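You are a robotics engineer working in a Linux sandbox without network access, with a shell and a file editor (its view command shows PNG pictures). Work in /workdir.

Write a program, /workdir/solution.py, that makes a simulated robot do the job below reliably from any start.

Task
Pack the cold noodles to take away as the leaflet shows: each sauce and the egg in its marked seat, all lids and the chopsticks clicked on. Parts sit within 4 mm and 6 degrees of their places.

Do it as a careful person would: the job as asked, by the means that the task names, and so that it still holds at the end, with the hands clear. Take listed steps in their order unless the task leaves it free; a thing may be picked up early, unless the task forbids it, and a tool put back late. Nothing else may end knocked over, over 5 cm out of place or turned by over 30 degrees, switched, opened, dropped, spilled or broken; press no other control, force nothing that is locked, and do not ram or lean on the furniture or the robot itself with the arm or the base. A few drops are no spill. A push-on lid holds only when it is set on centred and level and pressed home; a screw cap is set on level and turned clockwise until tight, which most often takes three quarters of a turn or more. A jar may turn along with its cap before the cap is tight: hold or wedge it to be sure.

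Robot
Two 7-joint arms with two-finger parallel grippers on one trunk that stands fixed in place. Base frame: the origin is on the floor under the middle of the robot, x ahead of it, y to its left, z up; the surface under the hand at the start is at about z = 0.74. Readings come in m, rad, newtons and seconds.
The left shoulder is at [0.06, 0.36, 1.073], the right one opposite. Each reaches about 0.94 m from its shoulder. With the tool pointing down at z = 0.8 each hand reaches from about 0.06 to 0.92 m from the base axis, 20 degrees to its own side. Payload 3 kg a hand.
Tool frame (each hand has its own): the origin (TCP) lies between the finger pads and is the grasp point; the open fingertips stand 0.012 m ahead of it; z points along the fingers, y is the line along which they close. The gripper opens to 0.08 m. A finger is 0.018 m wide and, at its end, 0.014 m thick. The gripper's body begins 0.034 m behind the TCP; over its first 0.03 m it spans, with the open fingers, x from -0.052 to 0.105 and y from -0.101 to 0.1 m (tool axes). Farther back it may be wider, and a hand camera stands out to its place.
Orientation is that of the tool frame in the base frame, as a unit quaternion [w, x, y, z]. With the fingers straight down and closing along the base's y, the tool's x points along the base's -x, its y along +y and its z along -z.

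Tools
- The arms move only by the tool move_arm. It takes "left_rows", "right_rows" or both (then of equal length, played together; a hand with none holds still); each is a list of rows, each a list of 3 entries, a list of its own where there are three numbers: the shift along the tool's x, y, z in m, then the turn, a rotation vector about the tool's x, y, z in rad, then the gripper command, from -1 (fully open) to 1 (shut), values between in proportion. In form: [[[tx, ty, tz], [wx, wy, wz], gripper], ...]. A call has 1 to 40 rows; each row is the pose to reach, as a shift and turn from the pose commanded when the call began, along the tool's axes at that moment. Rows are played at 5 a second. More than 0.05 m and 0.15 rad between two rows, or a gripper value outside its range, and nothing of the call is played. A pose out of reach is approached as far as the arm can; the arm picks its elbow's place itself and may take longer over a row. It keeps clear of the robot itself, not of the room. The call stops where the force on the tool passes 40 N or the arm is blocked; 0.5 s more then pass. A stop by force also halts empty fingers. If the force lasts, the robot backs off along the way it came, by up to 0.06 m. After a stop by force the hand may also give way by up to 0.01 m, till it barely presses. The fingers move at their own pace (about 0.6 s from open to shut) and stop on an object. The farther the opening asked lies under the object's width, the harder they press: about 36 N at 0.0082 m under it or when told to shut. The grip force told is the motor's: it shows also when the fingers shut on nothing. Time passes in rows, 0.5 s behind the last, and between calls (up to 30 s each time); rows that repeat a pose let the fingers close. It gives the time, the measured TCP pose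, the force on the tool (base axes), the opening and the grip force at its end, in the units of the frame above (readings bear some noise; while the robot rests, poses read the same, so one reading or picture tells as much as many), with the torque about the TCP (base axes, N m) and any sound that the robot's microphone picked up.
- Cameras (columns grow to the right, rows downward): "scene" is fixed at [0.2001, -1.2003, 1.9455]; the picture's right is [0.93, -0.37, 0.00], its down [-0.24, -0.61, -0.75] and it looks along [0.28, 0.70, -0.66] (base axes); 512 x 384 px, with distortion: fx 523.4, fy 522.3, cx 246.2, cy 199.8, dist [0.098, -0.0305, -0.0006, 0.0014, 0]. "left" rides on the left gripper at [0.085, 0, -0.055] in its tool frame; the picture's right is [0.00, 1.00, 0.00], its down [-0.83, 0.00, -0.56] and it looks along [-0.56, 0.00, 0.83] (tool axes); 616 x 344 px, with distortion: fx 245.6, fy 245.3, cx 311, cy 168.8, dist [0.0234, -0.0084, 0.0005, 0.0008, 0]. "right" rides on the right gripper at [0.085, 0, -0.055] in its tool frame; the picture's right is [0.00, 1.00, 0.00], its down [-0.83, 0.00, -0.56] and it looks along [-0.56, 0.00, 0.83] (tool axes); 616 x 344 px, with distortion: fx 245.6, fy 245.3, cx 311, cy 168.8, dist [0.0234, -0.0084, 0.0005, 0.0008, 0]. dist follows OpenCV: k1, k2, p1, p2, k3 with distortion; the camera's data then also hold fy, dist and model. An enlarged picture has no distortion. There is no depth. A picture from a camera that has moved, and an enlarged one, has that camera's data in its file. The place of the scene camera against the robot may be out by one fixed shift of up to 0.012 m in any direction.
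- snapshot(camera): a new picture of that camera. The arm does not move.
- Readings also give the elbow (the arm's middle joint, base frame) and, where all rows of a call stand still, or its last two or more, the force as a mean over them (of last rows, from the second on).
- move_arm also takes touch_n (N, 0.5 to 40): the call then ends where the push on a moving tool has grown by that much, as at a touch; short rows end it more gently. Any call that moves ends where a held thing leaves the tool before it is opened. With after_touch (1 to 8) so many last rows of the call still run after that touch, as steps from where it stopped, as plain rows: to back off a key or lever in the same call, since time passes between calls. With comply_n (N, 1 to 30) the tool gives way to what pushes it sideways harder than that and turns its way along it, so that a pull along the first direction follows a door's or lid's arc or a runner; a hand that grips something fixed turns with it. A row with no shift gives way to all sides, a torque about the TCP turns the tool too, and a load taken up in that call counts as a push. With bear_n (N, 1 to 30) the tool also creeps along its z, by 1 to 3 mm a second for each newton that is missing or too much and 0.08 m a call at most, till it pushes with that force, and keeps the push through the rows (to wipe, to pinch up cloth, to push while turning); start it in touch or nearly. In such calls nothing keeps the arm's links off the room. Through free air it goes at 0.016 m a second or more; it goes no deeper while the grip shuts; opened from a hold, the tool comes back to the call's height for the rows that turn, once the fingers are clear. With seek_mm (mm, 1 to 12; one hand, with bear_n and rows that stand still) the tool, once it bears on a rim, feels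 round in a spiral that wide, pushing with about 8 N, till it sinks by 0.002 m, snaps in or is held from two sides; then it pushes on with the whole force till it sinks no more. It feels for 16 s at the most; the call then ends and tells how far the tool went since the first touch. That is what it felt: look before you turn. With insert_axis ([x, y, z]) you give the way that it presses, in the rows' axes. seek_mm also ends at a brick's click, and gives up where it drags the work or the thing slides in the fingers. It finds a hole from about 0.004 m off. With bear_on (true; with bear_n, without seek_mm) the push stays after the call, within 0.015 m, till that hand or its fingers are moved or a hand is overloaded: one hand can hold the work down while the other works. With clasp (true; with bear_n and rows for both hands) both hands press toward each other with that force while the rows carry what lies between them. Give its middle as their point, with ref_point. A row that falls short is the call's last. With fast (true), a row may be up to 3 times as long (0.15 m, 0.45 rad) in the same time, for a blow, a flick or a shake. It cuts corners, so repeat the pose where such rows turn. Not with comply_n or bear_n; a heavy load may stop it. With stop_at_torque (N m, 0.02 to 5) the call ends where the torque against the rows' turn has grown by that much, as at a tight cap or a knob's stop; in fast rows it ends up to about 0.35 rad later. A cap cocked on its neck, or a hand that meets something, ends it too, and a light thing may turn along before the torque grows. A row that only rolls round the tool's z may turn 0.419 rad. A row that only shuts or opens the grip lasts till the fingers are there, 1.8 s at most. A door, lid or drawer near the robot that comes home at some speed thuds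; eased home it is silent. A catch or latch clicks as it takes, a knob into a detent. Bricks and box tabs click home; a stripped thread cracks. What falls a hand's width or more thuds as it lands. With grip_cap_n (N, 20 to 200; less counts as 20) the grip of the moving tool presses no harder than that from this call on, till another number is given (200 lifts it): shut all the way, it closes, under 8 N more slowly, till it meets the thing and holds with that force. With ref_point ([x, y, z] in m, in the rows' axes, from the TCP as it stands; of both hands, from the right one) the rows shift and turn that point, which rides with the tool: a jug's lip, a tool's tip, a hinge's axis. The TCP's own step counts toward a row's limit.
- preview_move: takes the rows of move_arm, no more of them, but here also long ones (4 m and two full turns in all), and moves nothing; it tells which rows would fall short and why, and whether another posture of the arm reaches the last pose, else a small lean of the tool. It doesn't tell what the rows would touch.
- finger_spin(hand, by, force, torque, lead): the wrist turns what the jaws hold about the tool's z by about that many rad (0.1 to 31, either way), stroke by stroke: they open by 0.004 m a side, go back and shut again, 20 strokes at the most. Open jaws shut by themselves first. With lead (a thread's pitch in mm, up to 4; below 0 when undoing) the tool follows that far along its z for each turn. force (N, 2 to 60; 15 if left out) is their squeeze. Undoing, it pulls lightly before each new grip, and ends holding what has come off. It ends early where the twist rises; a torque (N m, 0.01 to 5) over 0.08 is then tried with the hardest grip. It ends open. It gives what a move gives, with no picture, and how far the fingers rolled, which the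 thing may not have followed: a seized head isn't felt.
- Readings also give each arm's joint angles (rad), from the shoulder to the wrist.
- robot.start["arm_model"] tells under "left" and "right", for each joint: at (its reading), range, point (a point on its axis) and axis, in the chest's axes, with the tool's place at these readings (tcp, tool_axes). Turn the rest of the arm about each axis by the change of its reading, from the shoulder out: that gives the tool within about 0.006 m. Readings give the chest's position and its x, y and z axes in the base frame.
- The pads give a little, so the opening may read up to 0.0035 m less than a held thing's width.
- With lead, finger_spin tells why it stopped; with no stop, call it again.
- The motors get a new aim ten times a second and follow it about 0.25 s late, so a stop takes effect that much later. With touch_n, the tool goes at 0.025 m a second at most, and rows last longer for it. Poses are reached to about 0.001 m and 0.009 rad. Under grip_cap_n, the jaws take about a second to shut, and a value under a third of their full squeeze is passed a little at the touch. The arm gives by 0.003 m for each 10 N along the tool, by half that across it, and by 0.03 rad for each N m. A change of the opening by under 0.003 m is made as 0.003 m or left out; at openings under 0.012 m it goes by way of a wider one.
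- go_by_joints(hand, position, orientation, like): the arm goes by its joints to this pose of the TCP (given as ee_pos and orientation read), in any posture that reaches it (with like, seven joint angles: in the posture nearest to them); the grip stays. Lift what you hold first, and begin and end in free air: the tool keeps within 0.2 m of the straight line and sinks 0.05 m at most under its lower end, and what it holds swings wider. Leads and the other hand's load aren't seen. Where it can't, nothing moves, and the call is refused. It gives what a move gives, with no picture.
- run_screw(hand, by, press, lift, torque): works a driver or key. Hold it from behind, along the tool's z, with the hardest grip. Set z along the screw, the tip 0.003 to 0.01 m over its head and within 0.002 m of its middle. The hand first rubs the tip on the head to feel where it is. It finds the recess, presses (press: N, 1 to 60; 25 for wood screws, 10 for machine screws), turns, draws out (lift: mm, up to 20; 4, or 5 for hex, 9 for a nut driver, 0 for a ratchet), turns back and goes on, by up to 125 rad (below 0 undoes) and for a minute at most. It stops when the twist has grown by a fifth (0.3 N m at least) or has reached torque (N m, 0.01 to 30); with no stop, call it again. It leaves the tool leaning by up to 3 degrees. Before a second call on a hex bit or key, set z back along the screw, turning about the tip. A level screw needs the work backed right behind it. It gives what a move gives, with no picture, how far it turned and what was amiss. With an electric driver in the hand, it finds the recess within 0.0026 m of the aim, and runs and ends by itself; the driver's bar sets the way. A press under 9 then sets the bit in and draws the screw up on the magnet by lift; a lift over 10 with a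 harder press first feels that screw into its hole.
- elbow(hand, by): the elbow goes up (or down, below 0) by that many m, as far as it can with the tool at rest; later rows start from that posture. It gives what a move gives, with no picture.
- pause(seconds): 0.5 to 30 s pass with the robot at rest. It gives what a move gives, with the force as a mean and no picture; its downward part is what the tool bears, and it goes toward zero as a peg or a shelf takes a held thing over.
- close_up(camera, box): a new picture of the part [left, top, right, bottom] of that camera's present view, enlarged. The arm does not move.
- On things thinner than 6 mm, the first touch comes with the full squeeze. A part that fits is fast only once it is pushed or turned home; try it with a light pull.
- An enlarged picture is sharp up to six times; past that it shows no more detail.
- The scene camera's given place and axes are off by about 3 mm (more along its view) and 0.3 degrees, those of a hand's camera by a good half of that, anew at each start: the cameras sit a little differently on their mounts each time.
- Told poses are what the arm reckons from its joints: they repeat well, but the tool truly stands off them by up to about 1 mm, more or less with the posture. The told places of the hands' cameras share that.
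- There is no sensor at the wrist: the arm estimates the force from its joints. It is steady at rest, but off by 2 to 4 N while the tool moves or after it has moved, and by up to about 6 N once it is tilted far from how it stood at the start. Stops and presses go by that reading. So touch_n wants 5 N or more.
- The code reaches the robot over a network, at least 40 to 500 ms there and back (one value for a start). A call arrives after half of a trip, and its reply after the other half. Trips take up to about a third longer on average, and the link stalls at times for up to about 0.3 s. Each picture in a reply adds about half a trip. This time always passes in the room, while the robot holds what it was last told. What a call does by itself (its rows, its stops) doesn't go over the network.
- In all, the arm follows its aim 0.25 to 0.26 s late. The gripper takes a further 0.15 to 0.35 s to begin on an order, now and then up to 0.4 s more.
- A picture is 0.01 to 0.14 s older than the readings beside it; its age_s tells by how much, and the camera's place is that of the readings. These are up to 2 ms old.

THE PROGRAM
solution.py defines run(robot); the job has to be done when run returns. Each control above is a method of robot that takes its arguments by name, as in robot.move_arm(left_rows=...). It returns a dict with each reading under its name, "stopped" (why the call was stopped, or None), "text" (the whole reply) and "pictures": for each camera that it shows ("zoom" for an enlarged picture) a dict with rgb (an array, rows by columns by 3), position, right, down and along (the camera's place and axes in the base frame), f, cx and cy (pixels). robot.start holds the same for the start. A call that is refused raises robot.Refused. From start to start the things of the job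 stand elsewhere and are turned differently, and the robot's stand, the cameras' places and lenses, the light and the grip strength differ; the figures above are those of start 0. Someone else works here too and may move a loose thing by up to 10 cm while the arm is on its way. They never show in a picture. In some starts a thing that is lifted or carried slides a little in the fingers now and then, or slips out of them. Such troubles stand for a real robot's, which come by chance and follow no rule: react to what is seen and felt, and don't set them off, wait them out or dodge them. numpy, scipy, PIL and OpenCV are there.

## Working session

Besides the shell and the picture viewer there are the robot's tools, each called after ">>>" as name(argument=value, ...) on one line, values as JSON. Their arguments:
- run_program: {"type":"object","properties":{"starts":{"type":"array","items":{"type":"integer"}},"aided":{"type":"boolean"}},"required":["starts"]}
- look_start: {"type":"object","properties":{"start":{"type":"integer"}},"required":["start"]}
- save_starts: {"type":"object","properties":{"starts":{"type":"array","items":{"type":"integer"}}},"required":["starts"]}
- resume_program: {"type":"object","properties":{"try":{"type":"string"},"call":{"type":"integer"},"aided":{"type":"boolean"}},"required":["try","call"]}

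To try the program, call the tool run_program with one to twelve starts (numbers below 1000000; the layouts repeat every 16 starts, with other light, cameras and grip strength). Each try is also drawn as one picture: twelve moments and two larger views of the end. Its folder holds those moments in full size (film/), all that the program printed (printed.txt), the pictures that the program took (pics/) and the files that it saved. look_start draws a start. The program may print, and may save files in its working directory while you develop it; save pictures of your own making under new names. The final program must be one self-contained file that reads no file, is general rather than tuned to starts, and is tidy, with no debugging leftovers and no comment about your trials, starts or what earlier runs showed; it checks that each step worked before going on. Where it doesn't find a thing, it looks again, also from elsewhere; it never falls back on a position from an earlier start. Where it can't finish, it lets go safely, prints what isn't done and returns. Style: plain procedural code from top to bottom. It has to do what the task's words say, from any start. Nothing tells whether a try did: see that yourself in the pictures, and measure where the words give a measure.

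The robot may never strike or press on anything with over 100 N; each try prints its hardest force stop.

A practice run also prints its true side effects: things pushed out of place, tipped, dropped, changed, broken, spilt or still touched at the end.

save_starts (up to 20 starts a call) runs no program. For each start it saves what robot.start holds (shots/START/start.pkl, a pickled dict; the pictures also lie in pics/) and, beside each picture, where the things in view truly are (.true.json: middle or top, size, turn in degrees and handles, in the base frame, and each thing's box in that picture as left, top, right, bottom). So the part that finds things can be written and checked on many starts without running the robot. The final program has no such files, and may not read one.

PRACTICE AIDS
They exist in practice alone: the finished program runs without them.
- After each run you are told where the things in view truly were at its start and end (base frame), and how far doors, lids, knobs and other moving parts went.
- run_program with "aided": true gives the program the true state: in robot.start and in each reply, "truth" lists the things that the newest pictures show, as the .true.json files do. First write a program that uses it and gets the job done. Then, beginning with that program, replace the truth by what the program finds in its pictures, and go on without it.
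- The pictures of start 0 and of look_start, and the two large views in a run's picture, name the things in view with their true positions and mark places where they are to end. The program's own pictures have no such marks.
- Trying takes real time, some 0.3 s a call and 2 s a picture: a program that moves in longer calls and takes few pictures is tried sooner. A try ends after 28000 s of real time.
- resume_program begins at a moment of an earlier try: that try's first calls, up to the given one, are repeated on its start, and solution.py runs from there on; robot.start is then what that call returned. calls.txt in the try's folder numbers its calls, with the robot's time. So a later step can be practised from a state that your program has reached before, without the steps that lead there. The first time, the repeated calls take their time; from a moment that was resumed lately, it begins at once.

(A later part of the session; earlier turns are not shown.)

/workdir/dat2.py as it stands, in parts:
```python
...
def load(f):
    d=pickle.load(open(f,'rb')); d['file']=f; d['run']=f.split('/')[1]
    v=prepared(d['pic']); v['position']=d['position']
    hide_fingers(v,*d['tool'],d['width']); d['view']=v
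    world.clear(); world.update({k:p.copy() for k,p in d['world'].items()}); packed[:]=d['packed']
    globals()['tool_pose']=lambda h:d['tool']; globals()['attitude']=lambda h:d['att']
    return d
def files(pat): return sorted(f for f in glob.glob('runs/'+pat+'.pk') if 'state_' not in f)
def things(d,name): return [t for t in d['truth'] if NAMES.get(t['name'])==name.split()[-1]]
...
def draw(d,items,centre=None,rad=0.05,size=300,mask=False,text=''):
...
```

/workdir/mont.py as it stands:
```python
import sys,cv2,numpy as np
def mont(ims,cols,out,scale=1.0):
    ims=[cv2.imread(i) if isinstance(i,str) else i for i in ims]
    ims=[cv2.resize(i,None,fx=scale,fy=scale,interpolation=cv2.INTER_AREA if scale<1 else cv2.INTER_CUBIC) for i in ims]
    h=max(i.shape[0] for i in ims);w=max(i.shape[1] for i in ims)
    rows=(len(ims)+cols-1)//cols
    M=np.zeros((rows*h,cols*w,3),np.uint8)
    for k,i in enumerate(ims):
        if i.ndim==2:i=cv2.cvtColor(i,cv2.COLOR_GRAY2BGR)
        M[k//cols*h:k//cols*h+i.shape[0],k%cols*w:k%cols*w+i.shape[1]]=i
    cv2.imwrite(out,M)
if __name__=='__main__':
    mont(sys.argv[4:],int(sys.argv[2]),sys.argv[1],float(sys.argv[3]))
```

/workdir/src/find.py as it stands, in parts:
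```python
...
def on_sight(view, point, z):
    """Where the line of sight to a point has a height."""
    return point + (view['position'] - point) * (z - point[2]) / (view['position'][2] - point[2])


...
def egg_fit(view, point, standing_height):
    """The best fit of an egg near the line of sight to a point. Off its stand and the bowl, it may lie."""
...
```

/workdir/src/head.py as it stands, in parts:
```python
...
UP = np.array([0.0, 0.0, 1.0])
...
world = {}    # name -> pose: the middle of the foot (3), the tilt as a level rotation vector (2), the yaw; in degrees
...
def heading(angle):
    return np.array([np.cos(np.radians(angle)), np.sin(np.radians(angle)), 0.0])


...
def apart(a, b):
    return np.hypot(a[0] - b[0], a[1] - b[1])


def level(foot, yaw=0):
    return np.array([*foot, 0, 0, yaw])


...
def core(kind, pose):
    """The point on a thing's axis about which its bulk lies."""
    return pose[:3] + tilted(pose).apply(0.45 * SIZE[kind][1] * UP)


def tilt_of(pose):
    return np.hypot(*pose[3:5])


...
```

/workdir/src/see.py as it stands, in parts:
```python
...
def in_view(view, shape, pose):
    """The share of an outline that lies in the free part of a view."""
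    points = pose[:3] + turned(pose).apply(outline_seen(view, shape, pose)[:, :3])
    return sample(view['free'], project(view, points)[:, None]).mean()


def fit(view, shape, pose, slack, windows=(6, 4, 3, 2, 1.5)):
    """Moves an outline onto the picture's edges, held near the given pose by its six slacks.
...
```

>>> run_program(starts=[111,112,113,114,115,116,117,118,119,120,121,122], aided=true)

```text
start 111: the program ran to its end; ended at 486 s after 236 calls; force stops 0; side effects: none; picture: runs/040_start111/film.png
truly, at the start (base frame, m): takeaway bowl middle [0.774, 0.056, 0.771], turned -93.0 degrees; sauce insert middle [0.626, 0.255, 0.748], turned -95.0 degrees; chilli oil cup middle [0.709, -0.19, 0.755], turned -81.0 degrees; vinegar cup middle [0.799, -0.257, 0.755], turned -83.0 degrees; sesame paste cup middle [0.733, -0.089, 0.755], turned -108.0 degrees; tea egg middle [0.819, -0.147, 0.771], turned -56.0 degrees; cup lid middle [0.641, -0.086, 0.744], turned -88.0 degrees; cup lid middle [0.624, -0.166, 0.744], turned -96.0 degrees; cup lid middle [0.701, -0.269, 0.744], turned -88.0 degrees; dome lid middle [0.827, 0.279, 0.775], turned -89.0 degrees; chopstick pack middle [0.636, 0.055, 0.757], turned -100.0 degrees; chopstick rest middle [0.635, 0.05, 0.746], turned -100.0 degrees; egg stand middle [0.819, -0.147, 0.747], turned -56.0 degrees
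truly, at the end (base frame, m): takeaway bowl middle [0.775, 0.056, 0.771], turned -93.0 degrees; sauce insert middle [0.775, 0.055, 0.8], turned -90.0 degrees; chilli oil cup middle [0.805, 0.085, 0.811], turned -6.0 degrees; vinegar cup middle [0.804, 0.026, 0.811], turned 61.0 degrees; sesame paste cup middle [0.746, 0.084, 0.811], turned -37.0 degrees; tea egg middle [0.747, 0.026, 0.823], turned 20.0 degrees; cup lid middle [0.747, 0.084, 0.826], turned -167.0 degrees; cup lid middle [0.805, 0.085, 0.826], turned -92.0 degrees; cup lid middle [0.804, 0.026, 0.824], turned 40.0 degrees; dome lid middle [0.775, 0.056, 0.831], turned -90.0 degrees; chopstick pack middle [0.775, 0.057, 0.859], turned -90.0 degrees
packed 10 t=485 cpu=16 | ins1.0 chi0.4 vin1.0 ses1.0 lid0.0 lid0.0 lid1.0 egg1.8 dom0.0 cho1.0 |

start 112: the program ran to its end; ended at 503 s after 249 calls; force stops 0; side effects: none; picture: runs/040_start112/film.png
truly, at the start (base frame, m): takeaway bowl middle [0.752, 0.051, 0.771], turned -103.0 degrees; sauce insert middle [0.695, 0.259, 0.748], turned -88.0 degrees; chilli oil cup middle [0.787, -0.208, 0.755], turned -102.0 degrees; vinegar cup middle [0.694, -0.293, 0.755], turned -62.0 degrees; sesame paste cup middle [0.729, -0.102, 0.755], turned -100.0 degrees; tea egg middle [0.804, -0.086, 0.771], turned -90.0 degrees; cup lid middle [0.595, -0.081, 0.744], turned -89.0 degrees; cup lid middle [0.59, -0.163, 0.744], turned -81.0 degrees; cup lid middle [0.611, -0.277, 0.744], turned -118.0 degrees; dome lid middle [0.872, 0.302, 0.775], turned -85.0 degrees; chopstick pack middle [0.593, 0.057, 0.757], turned -105.0 degrees; chopstick rest middle [0.592, 0.052, 0.746], turned -105.0 degrees; egg stand middle [0.804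, -0.086, 0.747], turned -90.0 degrees
truly, at the end (base frame, m): takeaway bowl middle [0.752, 0.051, 0.771], turned -103.0 degrees; sauce insert middle [0.751, 0.05, 0.8], turned -89.0 degrees; dome lid middle [0.752, 0.051, 0.831], turned -90.0 degrees
packed 10 t=502 cpu=19 | ins1.4 chi1.2 vin0.3 ses0.3 lid0.0 lid0.0 lid0.0 egg0.9 dom0.0 cho1.0 y4 | slip@184; set_down(dome)@184; survey(dome)@184

start 113: the program ran to its end; ended at 493 s after 236 calls; force stops 0; side effects: none; picture: runs/040_start113/film.png
truly, at the start (base frame, m): takeaway bowl middle [0.76, 0.061, 0.771], turned -107.0 degrees; sauce insert middle [0.643, 0.253, 0.748], turned -93.0 degrees; chilli oil cup middle [0.774, -0.184, 0.755], turned -73.0 degrees; vinegar cup middle [0.769, -0.27, 0.755], turned -105.0 degrees; sesame paste cup middle [0.727, -0.083, 0.755], turned -84.0 degrees; tea egg middle [0.813, -0.099, 0.771], turned -75.0 degrees; cup lid middle [0.58, -0.092, 0.744], turned -100.0 degrees; cup lid middle [0.604, -0.172, 0.744], turned -88.0 degrees; cup lid middle [0.688, -0.263, 0.744], turned -66.0 degrees; dome lid middle [0.835, 0.276, 0.775], turned -79.0 degrees; chopstick pack middle [0.585, 0.065, 0.757], turned -81.0 degrees; chopstick rest middle [0.585, 0.06, 0.746], turned -81.0 degrees
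truly, at the end (base frame, m): takeaway bowl middle [0.761, 0.061, 0.771], turned -107.0 degrees; sauce insert middle [0.763, 0.06, 0.8], turned -91.0 degrees; chilli oil cup middle [0.793, 0.089, 0.811], turned 37.0 degrees; vinegar cup middle [0.792, 0.031, 0.811], turned 14.0 degrees; sesame paste cup middle [0.733, 0.089, 0.811], turned -104.0 degrees; tea egg middle [0.732, 0.031, 0.823], turned 5.0 degrees; cup lid middle [0.793, 0.089, 0.824], turned -124.0 degrees; cup lid middle [0.792, 0.031, 0.824], turned 140.0 degrees; cup lid middle [0.733, 0.089, 0.824], turned -22.0 degrees; dome lid middle [0.761, 0.061, 0.831], turned -89.0 degrees; chopstick pack middle [0.761, 0.061, 0.859], turned -90.0 degrees
packed 10 t=491 cpu=17 | ins2.2 chi0.3 vin1.2 ses1.5 lid0.0 lid0.0 lid0.0 egg0.8 dom0.0 y2 cho0.0 |

start 114: the program ran to its end; ended at 506 s after 271 calls; force stops 0; side effects: none; picture: runs/040_start114/film.png
truly, at the start (base frame, m): takeaway bowl middle [0.789, 0.053, 0.771], turned -101.0 degrees; sauce insert middle [0.636, 0.282, 0.748], turned -100.0 degrees; chilli oil cup middle [0.691, -0.18, 0.755], turned -66.0 degrees; vinegar cup middle [0.714, -0.281, 0.755], turned -103.0 degrees; sesame paste cup middle [0.745, -0.089, 0.755], turned -82.0 degrees; tea egg middle [0.813, -0.168, 0.771], turned -75.0 degrees; cup lid middle [0.63, -0.098, 0.744], turned -83.0 degrees; cup lid middle [0.577, -0.174, 0.744], turned -80.0 degrees; cup lid middle [0.633, -0.307, 0.744], turned -129.0 degrees; dome lid middle [0.834, 0.289, 0.775], turned -97.0 degrees; chopstick pack middle [0.571, 0.063, 0.757], turned -92.0 degrees; chopstick rest middle [0.571, 0.058, 0.746], turned -92.0 degrees; egg stand middle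 [0.813, -0.168, 0.747], turned -75.0 degrees
truly, at the end (base frame, m): takeaway bowl middle [0.791, 0.053, 0.771], turned -102.0 degrees; sauce insert middle [0.792, 0.054, 0.8], turned -91.0 degrees; chilli oil cup middle [0.823, 0.084, 0.811], turned -8.0 degrees; vinegar cup middle [0.822, 0.023, 0.811], turned 13.0 degrees; sesame paste cup middle [0.764, 0.085, 0.811], turned -11.0 degrees; tea egg middle [0.762, 0.025, 0.823], turned 8.0 degrees; cup lid middle [0.823, 0.084, 0.824], turned -88.0 degrees; cup lid middle [0.822, 0.023, 0.826], turned 162.0 degrees; cup lid middle [0.764, 0.085, 0.824], turned -72.0 degrees; dome lid middle [0.791, 0.053, 0.831], turned -91.0 degrees; chopstick pack middle [0.791, 0.054, 0.86], turned -91.0 degrees
packed 10 t=505 cpu=17 | ins1.4 chi1.1 vin1.1 ses1.4 lid0.0 lid0.0 lid0.0 egg0.3 dom0.0 cho1.0 | press_home(chopsticks)@242

start 115: the program ran to its end; ended at 592 s after 280 calls; force stops 0; side effects: none; picture: runs/040_start115/film.png
truly, at the start (base frame, m): takeaway bowl middle [0.793, 0.04, 0.771], turned -92.0 degrees; sauce insert middle [0.64, 0.279, 0.748], turned -98.0 degrees; chilli oil cup middle [0.827, -0.165, 0.755], turned -112.0 degrees; vinegar cup middle [0.702, -0.254, 0.755], turned -129.0 degrees; sesame paste cup middle [0.753, -0.135, 0.755], turned -82.0 degrees; tea egg middle [0.909, -0.097, 0.771], turned -91.0 degrees; cup lid middle [0.606, -0.084, 0.744], turned -96.0 degrees; cup lid middle [0.635, -0.175, 0.744], turned -80.0 degrees; cup lid middle [0.591, -0.286, 0.744], turned -75.0 degrees; dome lid middle [0.868, 0.246, 0.775], turned -120.0 degrees; chopstick pack middle [0.624, 0.056, 0.757], turned -84.0 degrees; chopstick rest middle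 [0.625, 0.051, 0.746], turned -84.0 degrees
truly, at the end (base frame, m): takeaway bowl middle [0.795, 0.04, 0.771], turned -92.0 degrees; sauce insert middle [0.796, 0.039, 0.8], turned -90.0 degrees; chilli oil cup middle [0.826, 0.069, 0.811], turned -169.0 degrees; vinegar cup middle [0.824, 0.01, 0.811], turned 31.0 degrees; sesame paste cup middle [0.767, 0.07, 0.811], turned -18.0 degrees; tea egg middle [0.766, 0.01, 0.823], turned -94.0 degrees; cup lid middle [0.826, 0.068, 0.826], turned -116.0 degrees; cup lid middle [0.824, 0.01, 0.824], turned 176.0 degrees; cup lid middle [0.767, 0.07, 0.826], turned -34.0 degrees; dome lid middle [0.795, 0.04, 0.832], turned -90.0 degrees; chopstick pack middle [0.795, 0.039, 0.86], turned -90.0 degrees
packed 10 t=590 cpu=21 | ins1.4 chi0.4 vin1.8 ses1.5 lid1.0 lid0.0 lid0.0 egg0.8 dom0.0 cho1.0 | pick_up(sesame lid)@141; survey(sesame lid)@141; press_home(chopsticks)@251

start 116: the program ran to its end; ended at 501 s after 271 calls; force stops 0; side effects: none; picture: runs/040_start116/film.png
truly, at the start (base frame, m): takeaway bowl middle [0.79, 0.034, 0.771], turned -87.0 degrees; sauce insert middle [0.64, 0.261, 0.748], turned -97.0 degrees; chilli oil cup middle [0.686, -0.165, 0.755], turned -103.0 degrees; vinegar cup middle [0.789, -0.262, 0.755], turned -68.0 degrees; sesame paste cup middle [0.731, -0.092, 0.755], turned -81.0 degrees; tea egg middle [0.806, -0.167, 0.771], turned -93.0 degrees; cup lid middle [0.597, -0.082, 0.744], turned -89.0 degrees; cup lid middle [0.606, -0.185, 0.744], turned -86.0 degrees; cup lid middle [0.689, -0.292, 0.744], turned -109.0 degrees; dome lid middle [0.831, 0.317, 0.775], turned -95.0 degrees; chopstick pack middle [0.607, 0.056, 0.757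], turned -86.0 degrees; chopstick rest middle [0.608, 0.051, 0.746], turned -86.0 degrees; egg stand middle [0.806, -0.167, 0.747], turned -93.0 degrees
truly, at the end (base frame, m): takeaway bowl middle [0.792, 0.034, 0.771], turned -87.0 degrees; sauce insert middle [0.793, 0.033, 0.8], turned -90.0 degrees; chilli oil cup middle [0.823, 0.062, 0.811], turned -75.0 degrees; vinegar cup middle [0.824, 0.003, 0.811], turned 78.0 degrees; sesame paste cup middle [0.764, 0.063, 0.811], turned -106.0 degrees; tea egg middle [0.764, 0.001, 0.823], turned -5.0 degrees; cup lid middle [0.823, 0.062, 0.824], turned -96.0 degrees; cup lid middle [0.824, 0.003, 0.824], turned 43.0 degrees; cup lid middle [0.764, 0.063, 0.824], turned -61.0 degrees; dome lid middle [0.792, 0.033, 0.832], turned -90.0 degrees; chopstick pack middle [0.792, 0.032, 0.86], turned -90.0 degrees
packed 10 t=500 cpu=17 | ins1.4 chi0.8 vin1.3 ses0.8 lid0.0 lid0.0 lid0.0 egg2.4 dom1.0 cho1.0 | press_home(chopsticks)@240

start 117: the program ran to its end; ended at 495 s after 245 calls; force stops 0; side effects: none; picture: runs/040_start117/film.png
truly, at the start (base frame, m): takeaway bowl middle [0.742, 0.063, 0.771], turned -112.0 degrees; sauce insert middle [0.644, 0.274, 0.748], turned -93.0 degrees; chilli oil cup middle [0.69, -0.185, 0.755], turned -88.0 degrees; vinegar cup middle [0.738, -0.295, 0.755], turned -102.0 degrees; sesame paste cup middle [0.712, -0.099, 0.755], turned -94.0 degrees; tea egg middle [0.794, -0.091, 0.771], turned -74.0 degrees; cup lid middle [0.575, -0.09, 0.744], turned -94.0 degrees; cup lid middle [0.598, -0.183, 0.744], turned -97.0 degrees; cup lid middle [0.611, -0.272, 0.744], turned -58.0 degrees; dome lid middle [0.831, 0.269, 0.775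], turned -91.0 degrees; chopstick pack middle [0.601, 0.055, 0.757], turned -90.0 degrees; chopstick rest middle [0.601, 0.05, 0.746], turned -90.0 degrees; egg stand middle [0.794, -0.091, 0.747], turned -74.0 degrees
truly, at the end (base frame, m): takeaway bowl middle [0.742, 0.063, 0.771], turned -112.0 degrees; sauce insert middle [0.743, 0.064, 0.8], turned -90.0 degrees; chilli oil cup middle [0.772, 0.094, 0.811], turned -32.0 degrees; vinegar cup middle [0.773, 0.035, 0.811], turned 34.0 degrees; sesame paste cup middle [0.714, 0.094, 0.811], turned -112.0 degrees; tea egg middle [0.712, 0.034, 0.823], turned 10.0 degrees; cup lid middle [0.772, 0.094, 0.824], turned -107.0 degrees; cup lid middle [0.773, 0.035, 0.824], turned -90.0 degrees; cup lid middle [0.714, 0.094, 0.826], turned 6.0 degrees; dome lid middle [0.742, 0.063, 0.831], turned -91.0 degrees; chopstick pack middle [0.742, 0.064, 0.86], turned -91.0 degrees
packed 10 t=494 cpu=20 | ins1.4 chi0.8 vin0.8 ses0.8 lid0.0 lid0.0 lid0.0 egg1.3 dom0.0 cho1.0 | thud@183; slip@183; set_down(dome)@183; survey(dome)@183

start 118: the program ran to its end; ended at 409 s after 247 calls; force stops 0; side effects: none; picture: runs/040_start118/film.png
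truly, at the start (base frame, m): takeaway bowl middle [0.732, 0.04, 0.771], turned -91.0 degrees; sauce insert middle [0.644, 0.275, 0.748], turned -81.0 degrees; chilli oil cup middle [0.719, -0.167, 0.755], turned -114.0 degrees; vinegar cup middle [0.816, -0.282, 0.755], turned -80.0 degrees; sesame paste cup middle [0.73, -0.084, 0.755], turned -100.0 degrees; tea egg middle [0.863, -0.125, 0.771], turned -86.0 degrees; cup lid middle [0.578, -0.083, 0.744], turned -100.0 degrees; cup lid middle [0.587, -0.177, 0.744], turned -78.0 degrees; cup lid middle [0.647, -0.307, 0.744], turned -83.0 degrees; dome lid middle [0.829, 0.271, 0.775], turned -85.0 degrees; chopstick pack middle [0.603, 0.065, 0.757], turned -90.0 degrees; chopstick rest middle [0.603, 0.06, 0.746], turned -90.0 degrees; egg stand middle [0.863, -0.125, 0.747], turned -86.0 degrees
truly, at the end (base frame, m): takeaway bowl middle [0.732, 0.039, 0.771], turned -91.0 degrees; sauce insert middle [0.734, 0.039, 0.8], turned -91.0 degrees; chilli oil cup middle [0.764, 0.069, 0.811], turned -75.0 degrees; vinegar cup middle [0.763, 0.009, 0.811], turned -90.0 degrees; sesame paste cup middle [0.704, 0.069, 0.811], turned 138.0 degrees; tea egg middle [0.704, 0.01, 0.823], turned -146.0 degrees; cup lid middle [0.764, 0.069, 0.824], turned -100.0 degrees; cup lid middle [0.763, 0.009, 0.826], turned -78.0 degrees; cup lid middle [0.704, 0.069, 0.824], turned -27.0 degrees; dome lid middle [0.732, 0.039, 0.831], turned -91.0 degrees; chopstick pack middle [0.732, 0.038, 0.86], turned -90.0 degrees
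packed 10 t=409 cpu=21 | ins2.0 chi0.9 vin0.3 ses0.9 lid0.0 lid0.0 lid0.0 egg0.3 dom0.0 cho1.0 | set_down(dome)@182; survey(dome)@187

start 119: the program ran to its end; ended at 488 s after 258 calls; force stops 0; side effects: none; picture: runs/040_start119/film.png
truly, at the start (base frame, m): takeaway bowl middle [0.786, 0.043, 0.771], turned -90.0 degrees; sauce insert middle [0.637, 0.284, 0.748], turned -93.0 degrees; chilli oil cup middle [0.774, -0.163, 0.755], turned -59.0 degrees; vinegar cup middle [0.819, -0.299, 0.755], turned -60.0 degrees; sesame paste cup middle [0.719, -0.086, 0.755], turned -95.0 degrees; tea egg middle [0.863, -0.132, 0.771], turned -70.0 degrees; cup lid middle [0.584, -0.088, 0.744], turned -86.0 degrees; cup lid middle [0.575, -0.17, 0.744], turned -93.0 degrees; cup lid middle [0.683, -0.251, 0.744], turned -76.0 degrees; dome lid middle [0.826, 0.248, 0.775], turned -93.0 degrees; chopstick pack middle [0.597, 0.056, 0.757], turned -81.0 degrees; chopstick rest middle [0.598, 0.051, 0.746], turned -81.0 degrees; egg stand middle [0.863, -0.132, 0.747], turned -70.0 degrees
truly, at the end (base frame, m): takeaway bowl middle [0.787, 0.043, 0.771], turned -90.0 degrees; sauce insert middle [0.787, 0.043, 0.8], turned -90.0 degrees; chilli oil cup middle [0.816, 0.073, 0.811], turned -4.0 degrees; vinegar cup middle [0.816, 0.014, 0.811], turned 57.0 degrees; sesame paste cup middle [0.758, 0.072, 0.811], turned -124.0 degrees; tea egg middle [0.756, 0.013, 0.823], turned -46.0 degrees; cup lid middle [0.816, 0.073, 0.824], turned -83.0 degrees; cup lid middle [0.816, 0.014, 0.826], turned 151.0 degrees; cup lid middle [0.758, 0.072, 0.824], turned -36.0 degrees; dome lid middle [0.787, 0.043, 0.831], turned -90.0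 degrees; chopstick pack middle [0.787, 0.042, 0.859], turned -90.0 degrees
packed 10 t=487 cpu=23 | ins0.0 chi0.8 vin1.0 ses1.0 lid0.0 lid0.0 lid0.0 egg1.3 dom0.0 cho1.0 | go_over(insert)@12; survey(insert)@12; slip@197; set_down(dome)@197; survey(dome)@197

start 120: the program ran to its end; ended at 417 s after 229 calls; force stops 0; side effects: none; picture: runs/040_start120/film.png
truly, at the start (base frame, m): takeaway bowl middle [0.761, 0.045, 0.771], turned -101.0 degrees; sauce insert middle [0.659, 0.268, 0.748], turned -67.0 degrees; chilli oil cup middle [0.726, -0.16, 0.755], turned -98.0 degrees; vinegar cup middle [0.782, -0.236, 0.755], turned -61.0 degrees; sesame paste cup middle [0.739, -0.091, 0.755], turned -89.0 degrees; tea egg middle [0.815, -0.126, 0.771], turned -88.0 degrees; cup lid middle [0.588, -0.089, 0.744], turned -95.0 degrees; cup lid middle [0.642, -0.18, 0.744], turned -73.0 degrees; cup lid middle [0.633, -0.279, 0.744], turned -86.0 degrees; dome lid middle [0.864, 0.294, 0.775], turned -77.0 degrees; chopstick pack middle [0.594, 0.059, 0.757], turned -99.0 degrees; chopstick rest middle [0.593, 0.055, 0.746], turned -99.0 degrees
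truly, at the end (base frame, m): takeaway bowl middle [0.762, 0.045, 0.771], turned -101.0 degrees; sauce insert middle [0.761, 0.044, 0.8], turned -90.0 degrees; chilli oil cup middle [0.79, 0.075, 0.811], turned 37.0 degrees; vinegar cup middle [0.791, 0.014, 0.811], turned 98.0 degrees; sesame paste cup middle [0.732, 0.073, 0.811], turned 147.0 degrees; tea egg middle [0.732, 0.015, 0.823], turned -105.0 degrees; cup lid middle [0.79, 0.075, 0.824], turned -119.0 degrees; cup lid middle [0.791, 0.014, 0.824], turned 176.0 degrees; cup lid middle [0.731, 0.073, 0.826], turned -29.0 degrees; dome lid middle [0.762, 0.044, 0.832], turned -89.0 degrees; chopstick pack middle [0.762, 0.044, 0.86], turned -90.0 degrees
packed 10 t=416 cpu=16 | ins1.4 chi1.5 vin0.4 ses1.0 lid0.0 lid0.0 lid1.0 egg1.0 dom1.0 cho0.0 |

start 121: the program ran to its end; ended at 453 s after 234 calls; force stops 0; side effects: none; picture: runs/040_start121/film.png
truly, at the start (base frame, m): takeaway bowl middle [0.775, 0.078, 0.771], turned -85.0 degrees; sauce insert middle [0.641, 0.285, 0.748], turned -77.0 degrees; chilli oil cup middle [0.775, -0.178, 0.755], turned -103.0 degrees; vinegar cup middle [0.76, -0.256, 0.755], turned -77.0 degrees; sesame paste cup middle [0.694, -0.076, 0.755], turned -102.0 degrees; tea egg middle [0.801, -0.087, 0.771], turned -104.0 degrees; cup lid middle [0.607, -0.088, 0.744], turned -70.0 degrees; cup lid middle [0.599, -0.165, 0.744], turned -84.0 degrees; cup lid middle [0.68, -0.321, 0.744], turned -77.0 degrees; dome lid middle [0.841, 0.3, 0.775], turned -87.0 degrees; chopstick pack middle [0.605, 0.066, 0.757], turned -99.0 degrees; chopstick rest middle [0.604, 0.061, 0.746], turned -99.0 degrees; egg stand middle [0.801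, -0.087, 0.747], turned -104.0 degrees
truly, at the end (base frame, m): takeaway bowl middle [0.776, 0.078, 0.771], turned -85.0 degrees; sauce insert middle [0.777, 0.077, 0.8], turned -90.0 degrees; chilli oil cup middle [0.806, 0.106, 0.811], turned -3.0 degrees; vinegar cup middle [0.805, 0.047, 0.811], turned 37.0 degrees; sesame paste cup middle [0.748, 0.106, 0.811], turned -141.0 degrees; tea egg middle [0.748, 0.046, 0.823], turned -17.0 degrees; cup lid middle [0.806, 0.106, 0.826], turned -86.0 degrees; cup lid middle [0.805, 0.047, 0.824], turned 148.0 degrees; cup lid middle [0.748, 0.106, 0.824], turned -25.0 degrees; dome lid middle [0.776, 0.078, 0.831], turned -91.0 degrees; chopstick pack middle [0.776, 0.078, 0.859], turned -90.0 degrees
packed 10 t=452 cpu=16 | ins1.4 chi1.0 vin1.7 ses1.0 lid0.0 lid0.0 lid0.0 egg1.5 dom0.0 cho0.0 |

start 122: the program ran to its end; ended at 374 s after 210 calls; force stops 0; side effects: togo egg is still touched; picture: runs/040_start122/film.png
truly, at the start (base frame, m): takeaway bowl middle [0.778, 0.06, 0.771], turned -89.0 degrees; sauce insert middle [0.666, 0.293, 0.748], turned -105.0 degrees; chilli oil cup middle [0.701, -0.154, 0.755], turned -93.0 degrees; vinegar cup middle [0.722, -0.237, 0.755], turned -103.0 degrees; sesame paste cup middle [0.756, -0.059, 0.755], turned -90.0 degrees; tea egg middle [0.8, -0.143, 0.771], turned -63.0 degrees; cup lid middle [0.628, -0.097, 0.744], turned -86.0 degrees; cup lid middle [0.597, -0.184, 0.744], turned -95.0 degrees; cup lid middle [0.595, -0.291, 0.744], turned -115.0 degrees; dome lid middle [0.871, 0.297, 0.775], turned -75.0 degrees; chopstick pack middle [0.63, 0.06, 0.757], turned -102.0 degrees; chopstick rest middle [0.629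, 0.055, 0.746], turned -102.0 degrees
truly, at the end (base frame, m): takeaway bowl middle [0.778, 0.06, 0.771], turned -89.0 degrees; sauce insert middle [0.778, 0.062, 0.8], turned -91.0 degrees; chilli oil cup middle [0.809, 0.091, 0.811], turned -53.0 degrees; vinegar cup middle [0.809, 0.031, 0.811], turned 64.0 degrees; sesame paste cup middle [0.749, 0.092, 0.811], turned -178.0 degrees; tea egg middle [0.498, -0.469, 1.017], turned 177.0 degrees; cup lid middle [0.809, 0.091, 0.824], turned -99.0 degrees; cup lid middle [0.808, 0.032, 0.826], turned 136.0 degrees; cup lid middle [0.749, 0.092, 0.824], turned -56.0 degrees; dome lid middle [0.871, 0.297, 0.775], turned -75.0 degrees; chopstick pack middle [0.63, 0.06, 0.757], turned -102.0 degrees
packed 7 t=374 cpu=39 | ins2.0 chi0.8 vin2.0 ses0.3 lid0.0 lid1.4 lid0.0 !!egg560.6 dz194 t66 !!dom254.6 dz-57 y16 !!cho338.0 dz-102 y-27 | slip@164; set_down(egg)@164; survey(egg)@164; sits(egg)@185; go_over(egg)@191; survey(egg)@191
```

```bash
cd /workdir && F='survey \(insert\|dome\|chop\|.* lid\|bowl\|vin\|ses\|chi\)'; grep -v "$F" runs/040_start122/log.txt | sed -n '/PACK egg/,$p' | cut -c1-220; cat > k67.py <<'E'
exec(open('dat2.py').read())
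ims=[]
for f in files('040_start122/*_*'):
    d=load(f)
    if d['name']!='egg': continue
    T=things(d,'egg')
    if T: ims.append(draw(d,[('egg',world['egg'],(0,255,0))] if 'egg' in world else [],np.array(T[0]['centre']),.06,260,text='t%d'%T[0]['tilt']))
mont(ims[:15],5,'m.png')
E
python k67.py
```

```text
=== PACK egg call 155
 grasp egg {'cost': 1.27, 'hand': 'right', 'wide': 0.06, 'offset': 0, 'goal': [0.75, 0.03, 0.8, 0.0, 0.0, 0.0], 'take': [138, 5], 'put': [222, 5]}
 look 29 go_over right call 159 t 263.4
  locate egg [ 0.8016 -0.1429  0.7451  0.      0.      0.    ] err [1.6 0.1 1.1] dyaw 0.0 tilt 0/0
  go_over egg True call 159
   move True call 160 off [ 0.2 -0.6 -0.4] [0.1 0.2] F [-1.9, 0.1, 1.2]
 look 30 pick_up right call 161 t 264.8
  locate egg [ 0.8013 -0.1433  0.7451  0.      0.      0.    ] err [ 1.3 -0.3  1.1] dyaw 0.0 tilt 0/0
   move True call 162 off [-0.5  0.3  0.1] [-0.4  0.2] F [-0.8, 2.2, 0.4]
   fingers 0.0370 0.0392 8.4
  pick_up egg True call 163
   >> call 164 270.1 stopped in row 6 (right hand): the held thing left the tool; the commanded pose is now the measured one
NOTE slip@164
   move False call 164 off [ 0.2 -0.7  0.3] [-0.  -0.4] F [-3.0, -0.2, -0.8]
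  set_down egg False call 164
NOTE set_down(egg)@164
NOTE survey(egg)@164
 look 31 survey right call 168 t 277.8
  survey egg [ 0.799 -0.146  0.744  0.     0.     0.   ] err [3.1 4.5 3.2] dyaw 0.0 tilt 0/59
 grasp egg {'cost': 1.27, 'hand': 'right', 'wide': 0.06, 'offset': 0, 'goal': [0.75, 0.03, 0.8, 0.0, 0.0, 0.0], 'take': [138, 5], 'put': [222, 5]}
 look 32 go_over right call 172 t 289.2
  locate egg [ 0.7996 -0.1462  0.7443  0.      0.      0.    ] err [3.6 4.8 3.3] dyaw 0.0 tilt 0/59
  go_over egg True call 172
   move True call 173 off [ 0.4 -0.4 -0.4] [-0.1 -0. ] F [-0.9, 1.6, -1.5]
 look 33 pick_up right call 174 t 290.6
  locate egg [ 0.8    -0.146   0.7444  0.      0.      0.    ] err [4.  5.  3.4] dyaw 0.0 tilt 0/59
   move True call 175 off [-0.3 -0.4  0.8] [-0.1 -0.1] F [-0.5, 2.3, 0.8]
   fingers 0.0370 0.0481 33.2
  pick_up egg True call 176
 look 34 set_down right call 179 t 300.2
  in_fingers egg change [0. 0. 0. 0. 0. 0.] err [0.3 1.3 3.2] dyaw 0.0 tilt 0/61 w 0.0481 33.8
  locate insert [  0.78     0.0618   0.7928   0.       0.     -89.9661] err [1.  0.8 0.8] dyaw 0.0 tilt 0/0
   move True call 182 off [ 0.6 -0.6  0.5] [-0.  -0.3] F [-1.2, -0.8, 0.6]
   fingers 0.0480 0.05 5.5
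  set_down egg True call 184
 look 35 sits_in_place right call 185 t 308.2
  locate egg None [([0.752, 0.031, 0.863], 64)]
  sits egg False [0. 0. 0. 0. 0. 0.]
NOTE sits(egg)@185
 grasp egg {'cost': 2.13, 'hand': 'left', 'wide': 0.05, 'offset': 0, 'goal': [0.75, 0.03, 0.8, 0.0, 0.0, 83.86], 'take': [-134, 5], 'put': [-134, 5]}
 look 36 go_over left call 191 t 325.8
  locate egg None [([0.498, -0.469, 1.015], 66)]
  go_over egg False call 191
NOTE go_over(egg)@191
NOTE survey(egg)@191
 look 37 survey left call 194 t 332.9
 look 38 survey left call 196 t 337.5
 look 39 survey left call 198 t 342.6
 look 40 survey right call 202 t 357.0
 look 41 survey right call 204 t 361.4
 look 42 survey right call 206 t 367.0
Stopped, not found: egg. Not done: egg, dome, chopsticks
ins2.0 chi0.8 vin2.0 ses0.3 lid0.0 lid1.4 lid0.0 !!egg560.6 dz194 t66 !!dom254.6 dz-57 y16 !!cho338.0 dz-102 y-27
```

View /workdir/m.png

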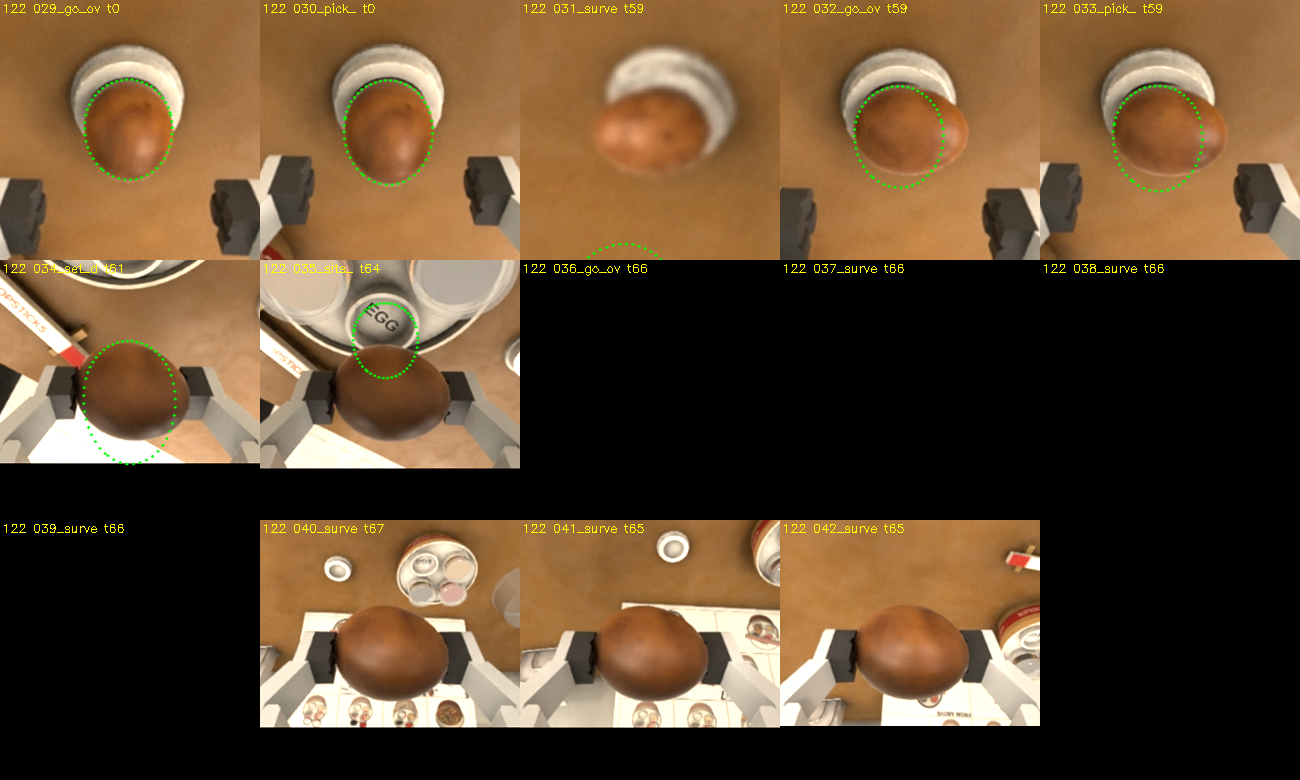

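```bash
cd /workdir && cat > k68.py <<'E'
exec(open('dat2.py').read())
from multiprocessing import Pool
def lean_fit(view,point,h):
    middle=on_sight(view,point,h); fits=[]
    for tilt,yaw in product((30,60,90),range(0,360,30)):
        pose=np.array([0,0,0,*(tilt*heading(yaw+90)[:2]),yaw]); pose=pose+level(middle+0.004*heading(4*yaw)-core('egg',pose))
        fits.append(fit(view,'egg',pose,(.004,.004,.002,10,10,0),(16,12,9,6,4,2,1.5)))
    return max(fits,key=lambda r:r[0])
def one(f):
    d=load(f)
    if d['name']!='egg' and '001_' not in f: return
    T=things(d,'egg')
    if not T or T[0]['centre'][2]<.763 or T[0]['centre'][2]>.83 or d['held']: return
    t=T[0]; v=d['view']; c=np.array(t['centre'])
    if in_view(v,'egg',level(c-.027*UP))<.7: return
    h=.796 if c[2]>.8 else .744
    world['stand']=level(c)
    s0,p0=egg_fit(v,c,h); s1,p1=lean_fit(v,c,h+.023)
    return (d['tag'][:4],t['tilt'],round(s0,2),round(s1,2),round(tilt_of(p1)),round(1000*apart(core('egg',p1),c)),f[5:-3])
R=[r for r in Pool(2).map(one,files('040*/*_[gps][oiu]*')+files('03[579]*/*_[gps][oiu]*')) if r]
import pickle; pickle.dump(R,open('r68.pk','wb'))
for r in R:
    if r[1]>3: print(*r)
for tag in ('surv','go_o','pick','sits'):
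    U=[r for r in R if r[1]<=3 and r[0]==tag]
    print(tag,len(U),'upright share',np.percentile([r[2] for r in U],[0,10,50,90]),'gain',np.percentile([r[3]-r[2] for r in U],[10,50,90,100]))
    for r in sorted(U,key=lambda r:r[2]-r[3])[:5]: print('   ',*r)
E
time python k68.py
```

```text
surv 59 0.43 0.71 53 2 040_start122/031_survey
go_o 59 0.29 0.69 92 2 040_start122/032_go_over
pick 59 0.33 0.72 90 2 040_start122/033_pick_up
sits 36 0.32 0.27 30 2 037_start80/025_sits_in_place
go_o 36 0.25 0.54 31 3 037_start80/026_go_over
pick 36 0.27 0.49 87 2 037_start80/027_pick_up
go_o 69 0.27 0.65 88 3 037_start80/030_go_over
pick 69 0.24 0.45 88 3 037_start80/031_pick_up
sits 38 0.44 0.73 35 1 039_start101/025_sits_in_place
go_o 38 0.35 0.75 89 1 039_start101/026_go_over
pick 38 0.27 0.67 85 2 039_start101/027_pick_up
go_o 69 0.27 0.84 89 3 039_start101/030_go_over
pick 69 0.25 0.73 89 3 039_start101/031_pick_up
surv 69 0.48 0.83 33 4 039_start101/032_survey
surv 69 0.56 0.77 28 4 039_start101/033_survey
surv 69 0.63 0.75 31 2 039_start101/034_survey
surv 69 0.4 0.81 62 5 039_start101/035_survey
surv 69 0.33 0.75 65 1 039_start101/036_survey
surv 69 0.32 0.6 89 6 039_start101/037_survey
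sits 123 0.4 0.96 55 5 039_start105/032_sits_in_place
go_o 123 0.6 0.6 85 3 039_start105/033_go_over
pick 123 0.55 0.45 84 1 039_start105/034_pick_up
sits 123 0.33 0.37 91 3 039_start105/036_sits_in_place
surv 41 upright share [0.48 0.57 0.65 0.77] gain [0.   0.14 0.21 0.26]
    surv 0 0.49 0.75 66 5 035_start61/001_survey
    surv 0 0.68 0.92 37 3 040_start120/001_survey
    surv 0 0.61 0.85 38 3 035_start61/041_survey
    surv 0 0.65 0.88 67 4 035_start48/001_survey
    surv 0 0.58 0.79 37 3 039_start104/001_survey
go_o 12 upright share [0.67  0.69  0.78  0.998] gain [-0.384 -0.205 -0.088 -0.06 ]
    go_o 0 0.67 0.61 87 1 040_start111/028_go_over
    go_o 0 0.69 0.61 86 1 040_start120/029_go_over
    go_o 0 1.0 0.84 59 3 040_start119/032_go_over
    go_o 0 0.69 0.52 38 1 040_start121/029_go_over
    go_o 0 0.75 0.56 37 2 040_start114/030_go_over
pick 36 upright share [0.57 0.63 0.73 1.  ] gain [-0.39 -0.17 -0.07 -0.01]
    pick 0 0.63 0.62 37 2 035_start58/031_pick_up
    pick 0 0.69 0.63 87 1 040_start113/031_pick_up
    pick 0 0.69 0.63 25 0 035_start47/033_pick_up
    pick 0 0.65 0.58 25 1 040_start111/029_pick_up
    pick 0 0.65 0.58 39 1 035_start50/029_pick_up
sits 28 upright share [0.45  0.577 0.875 1.   ] gain [-0.412 -0.275 -0.097  0.01 ]
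    sits 0 0.57 0.58 23 1 035_start50/032_sits_in_place
    sits 0 0.62 0.58 21 1 035_start58/034_sits_in_place
    sits 0 0.65 0.56 91 2 040_start117/032_sits_in_place
    sits 0 0.55 0.45 28 1 040_start121/032_sits_in_place
    sits 0 0.58 0.45 24 1 035_start46/036_sits_in_place
real	0m36.311s
user	1m3.883s
sys	0m1.794s
```

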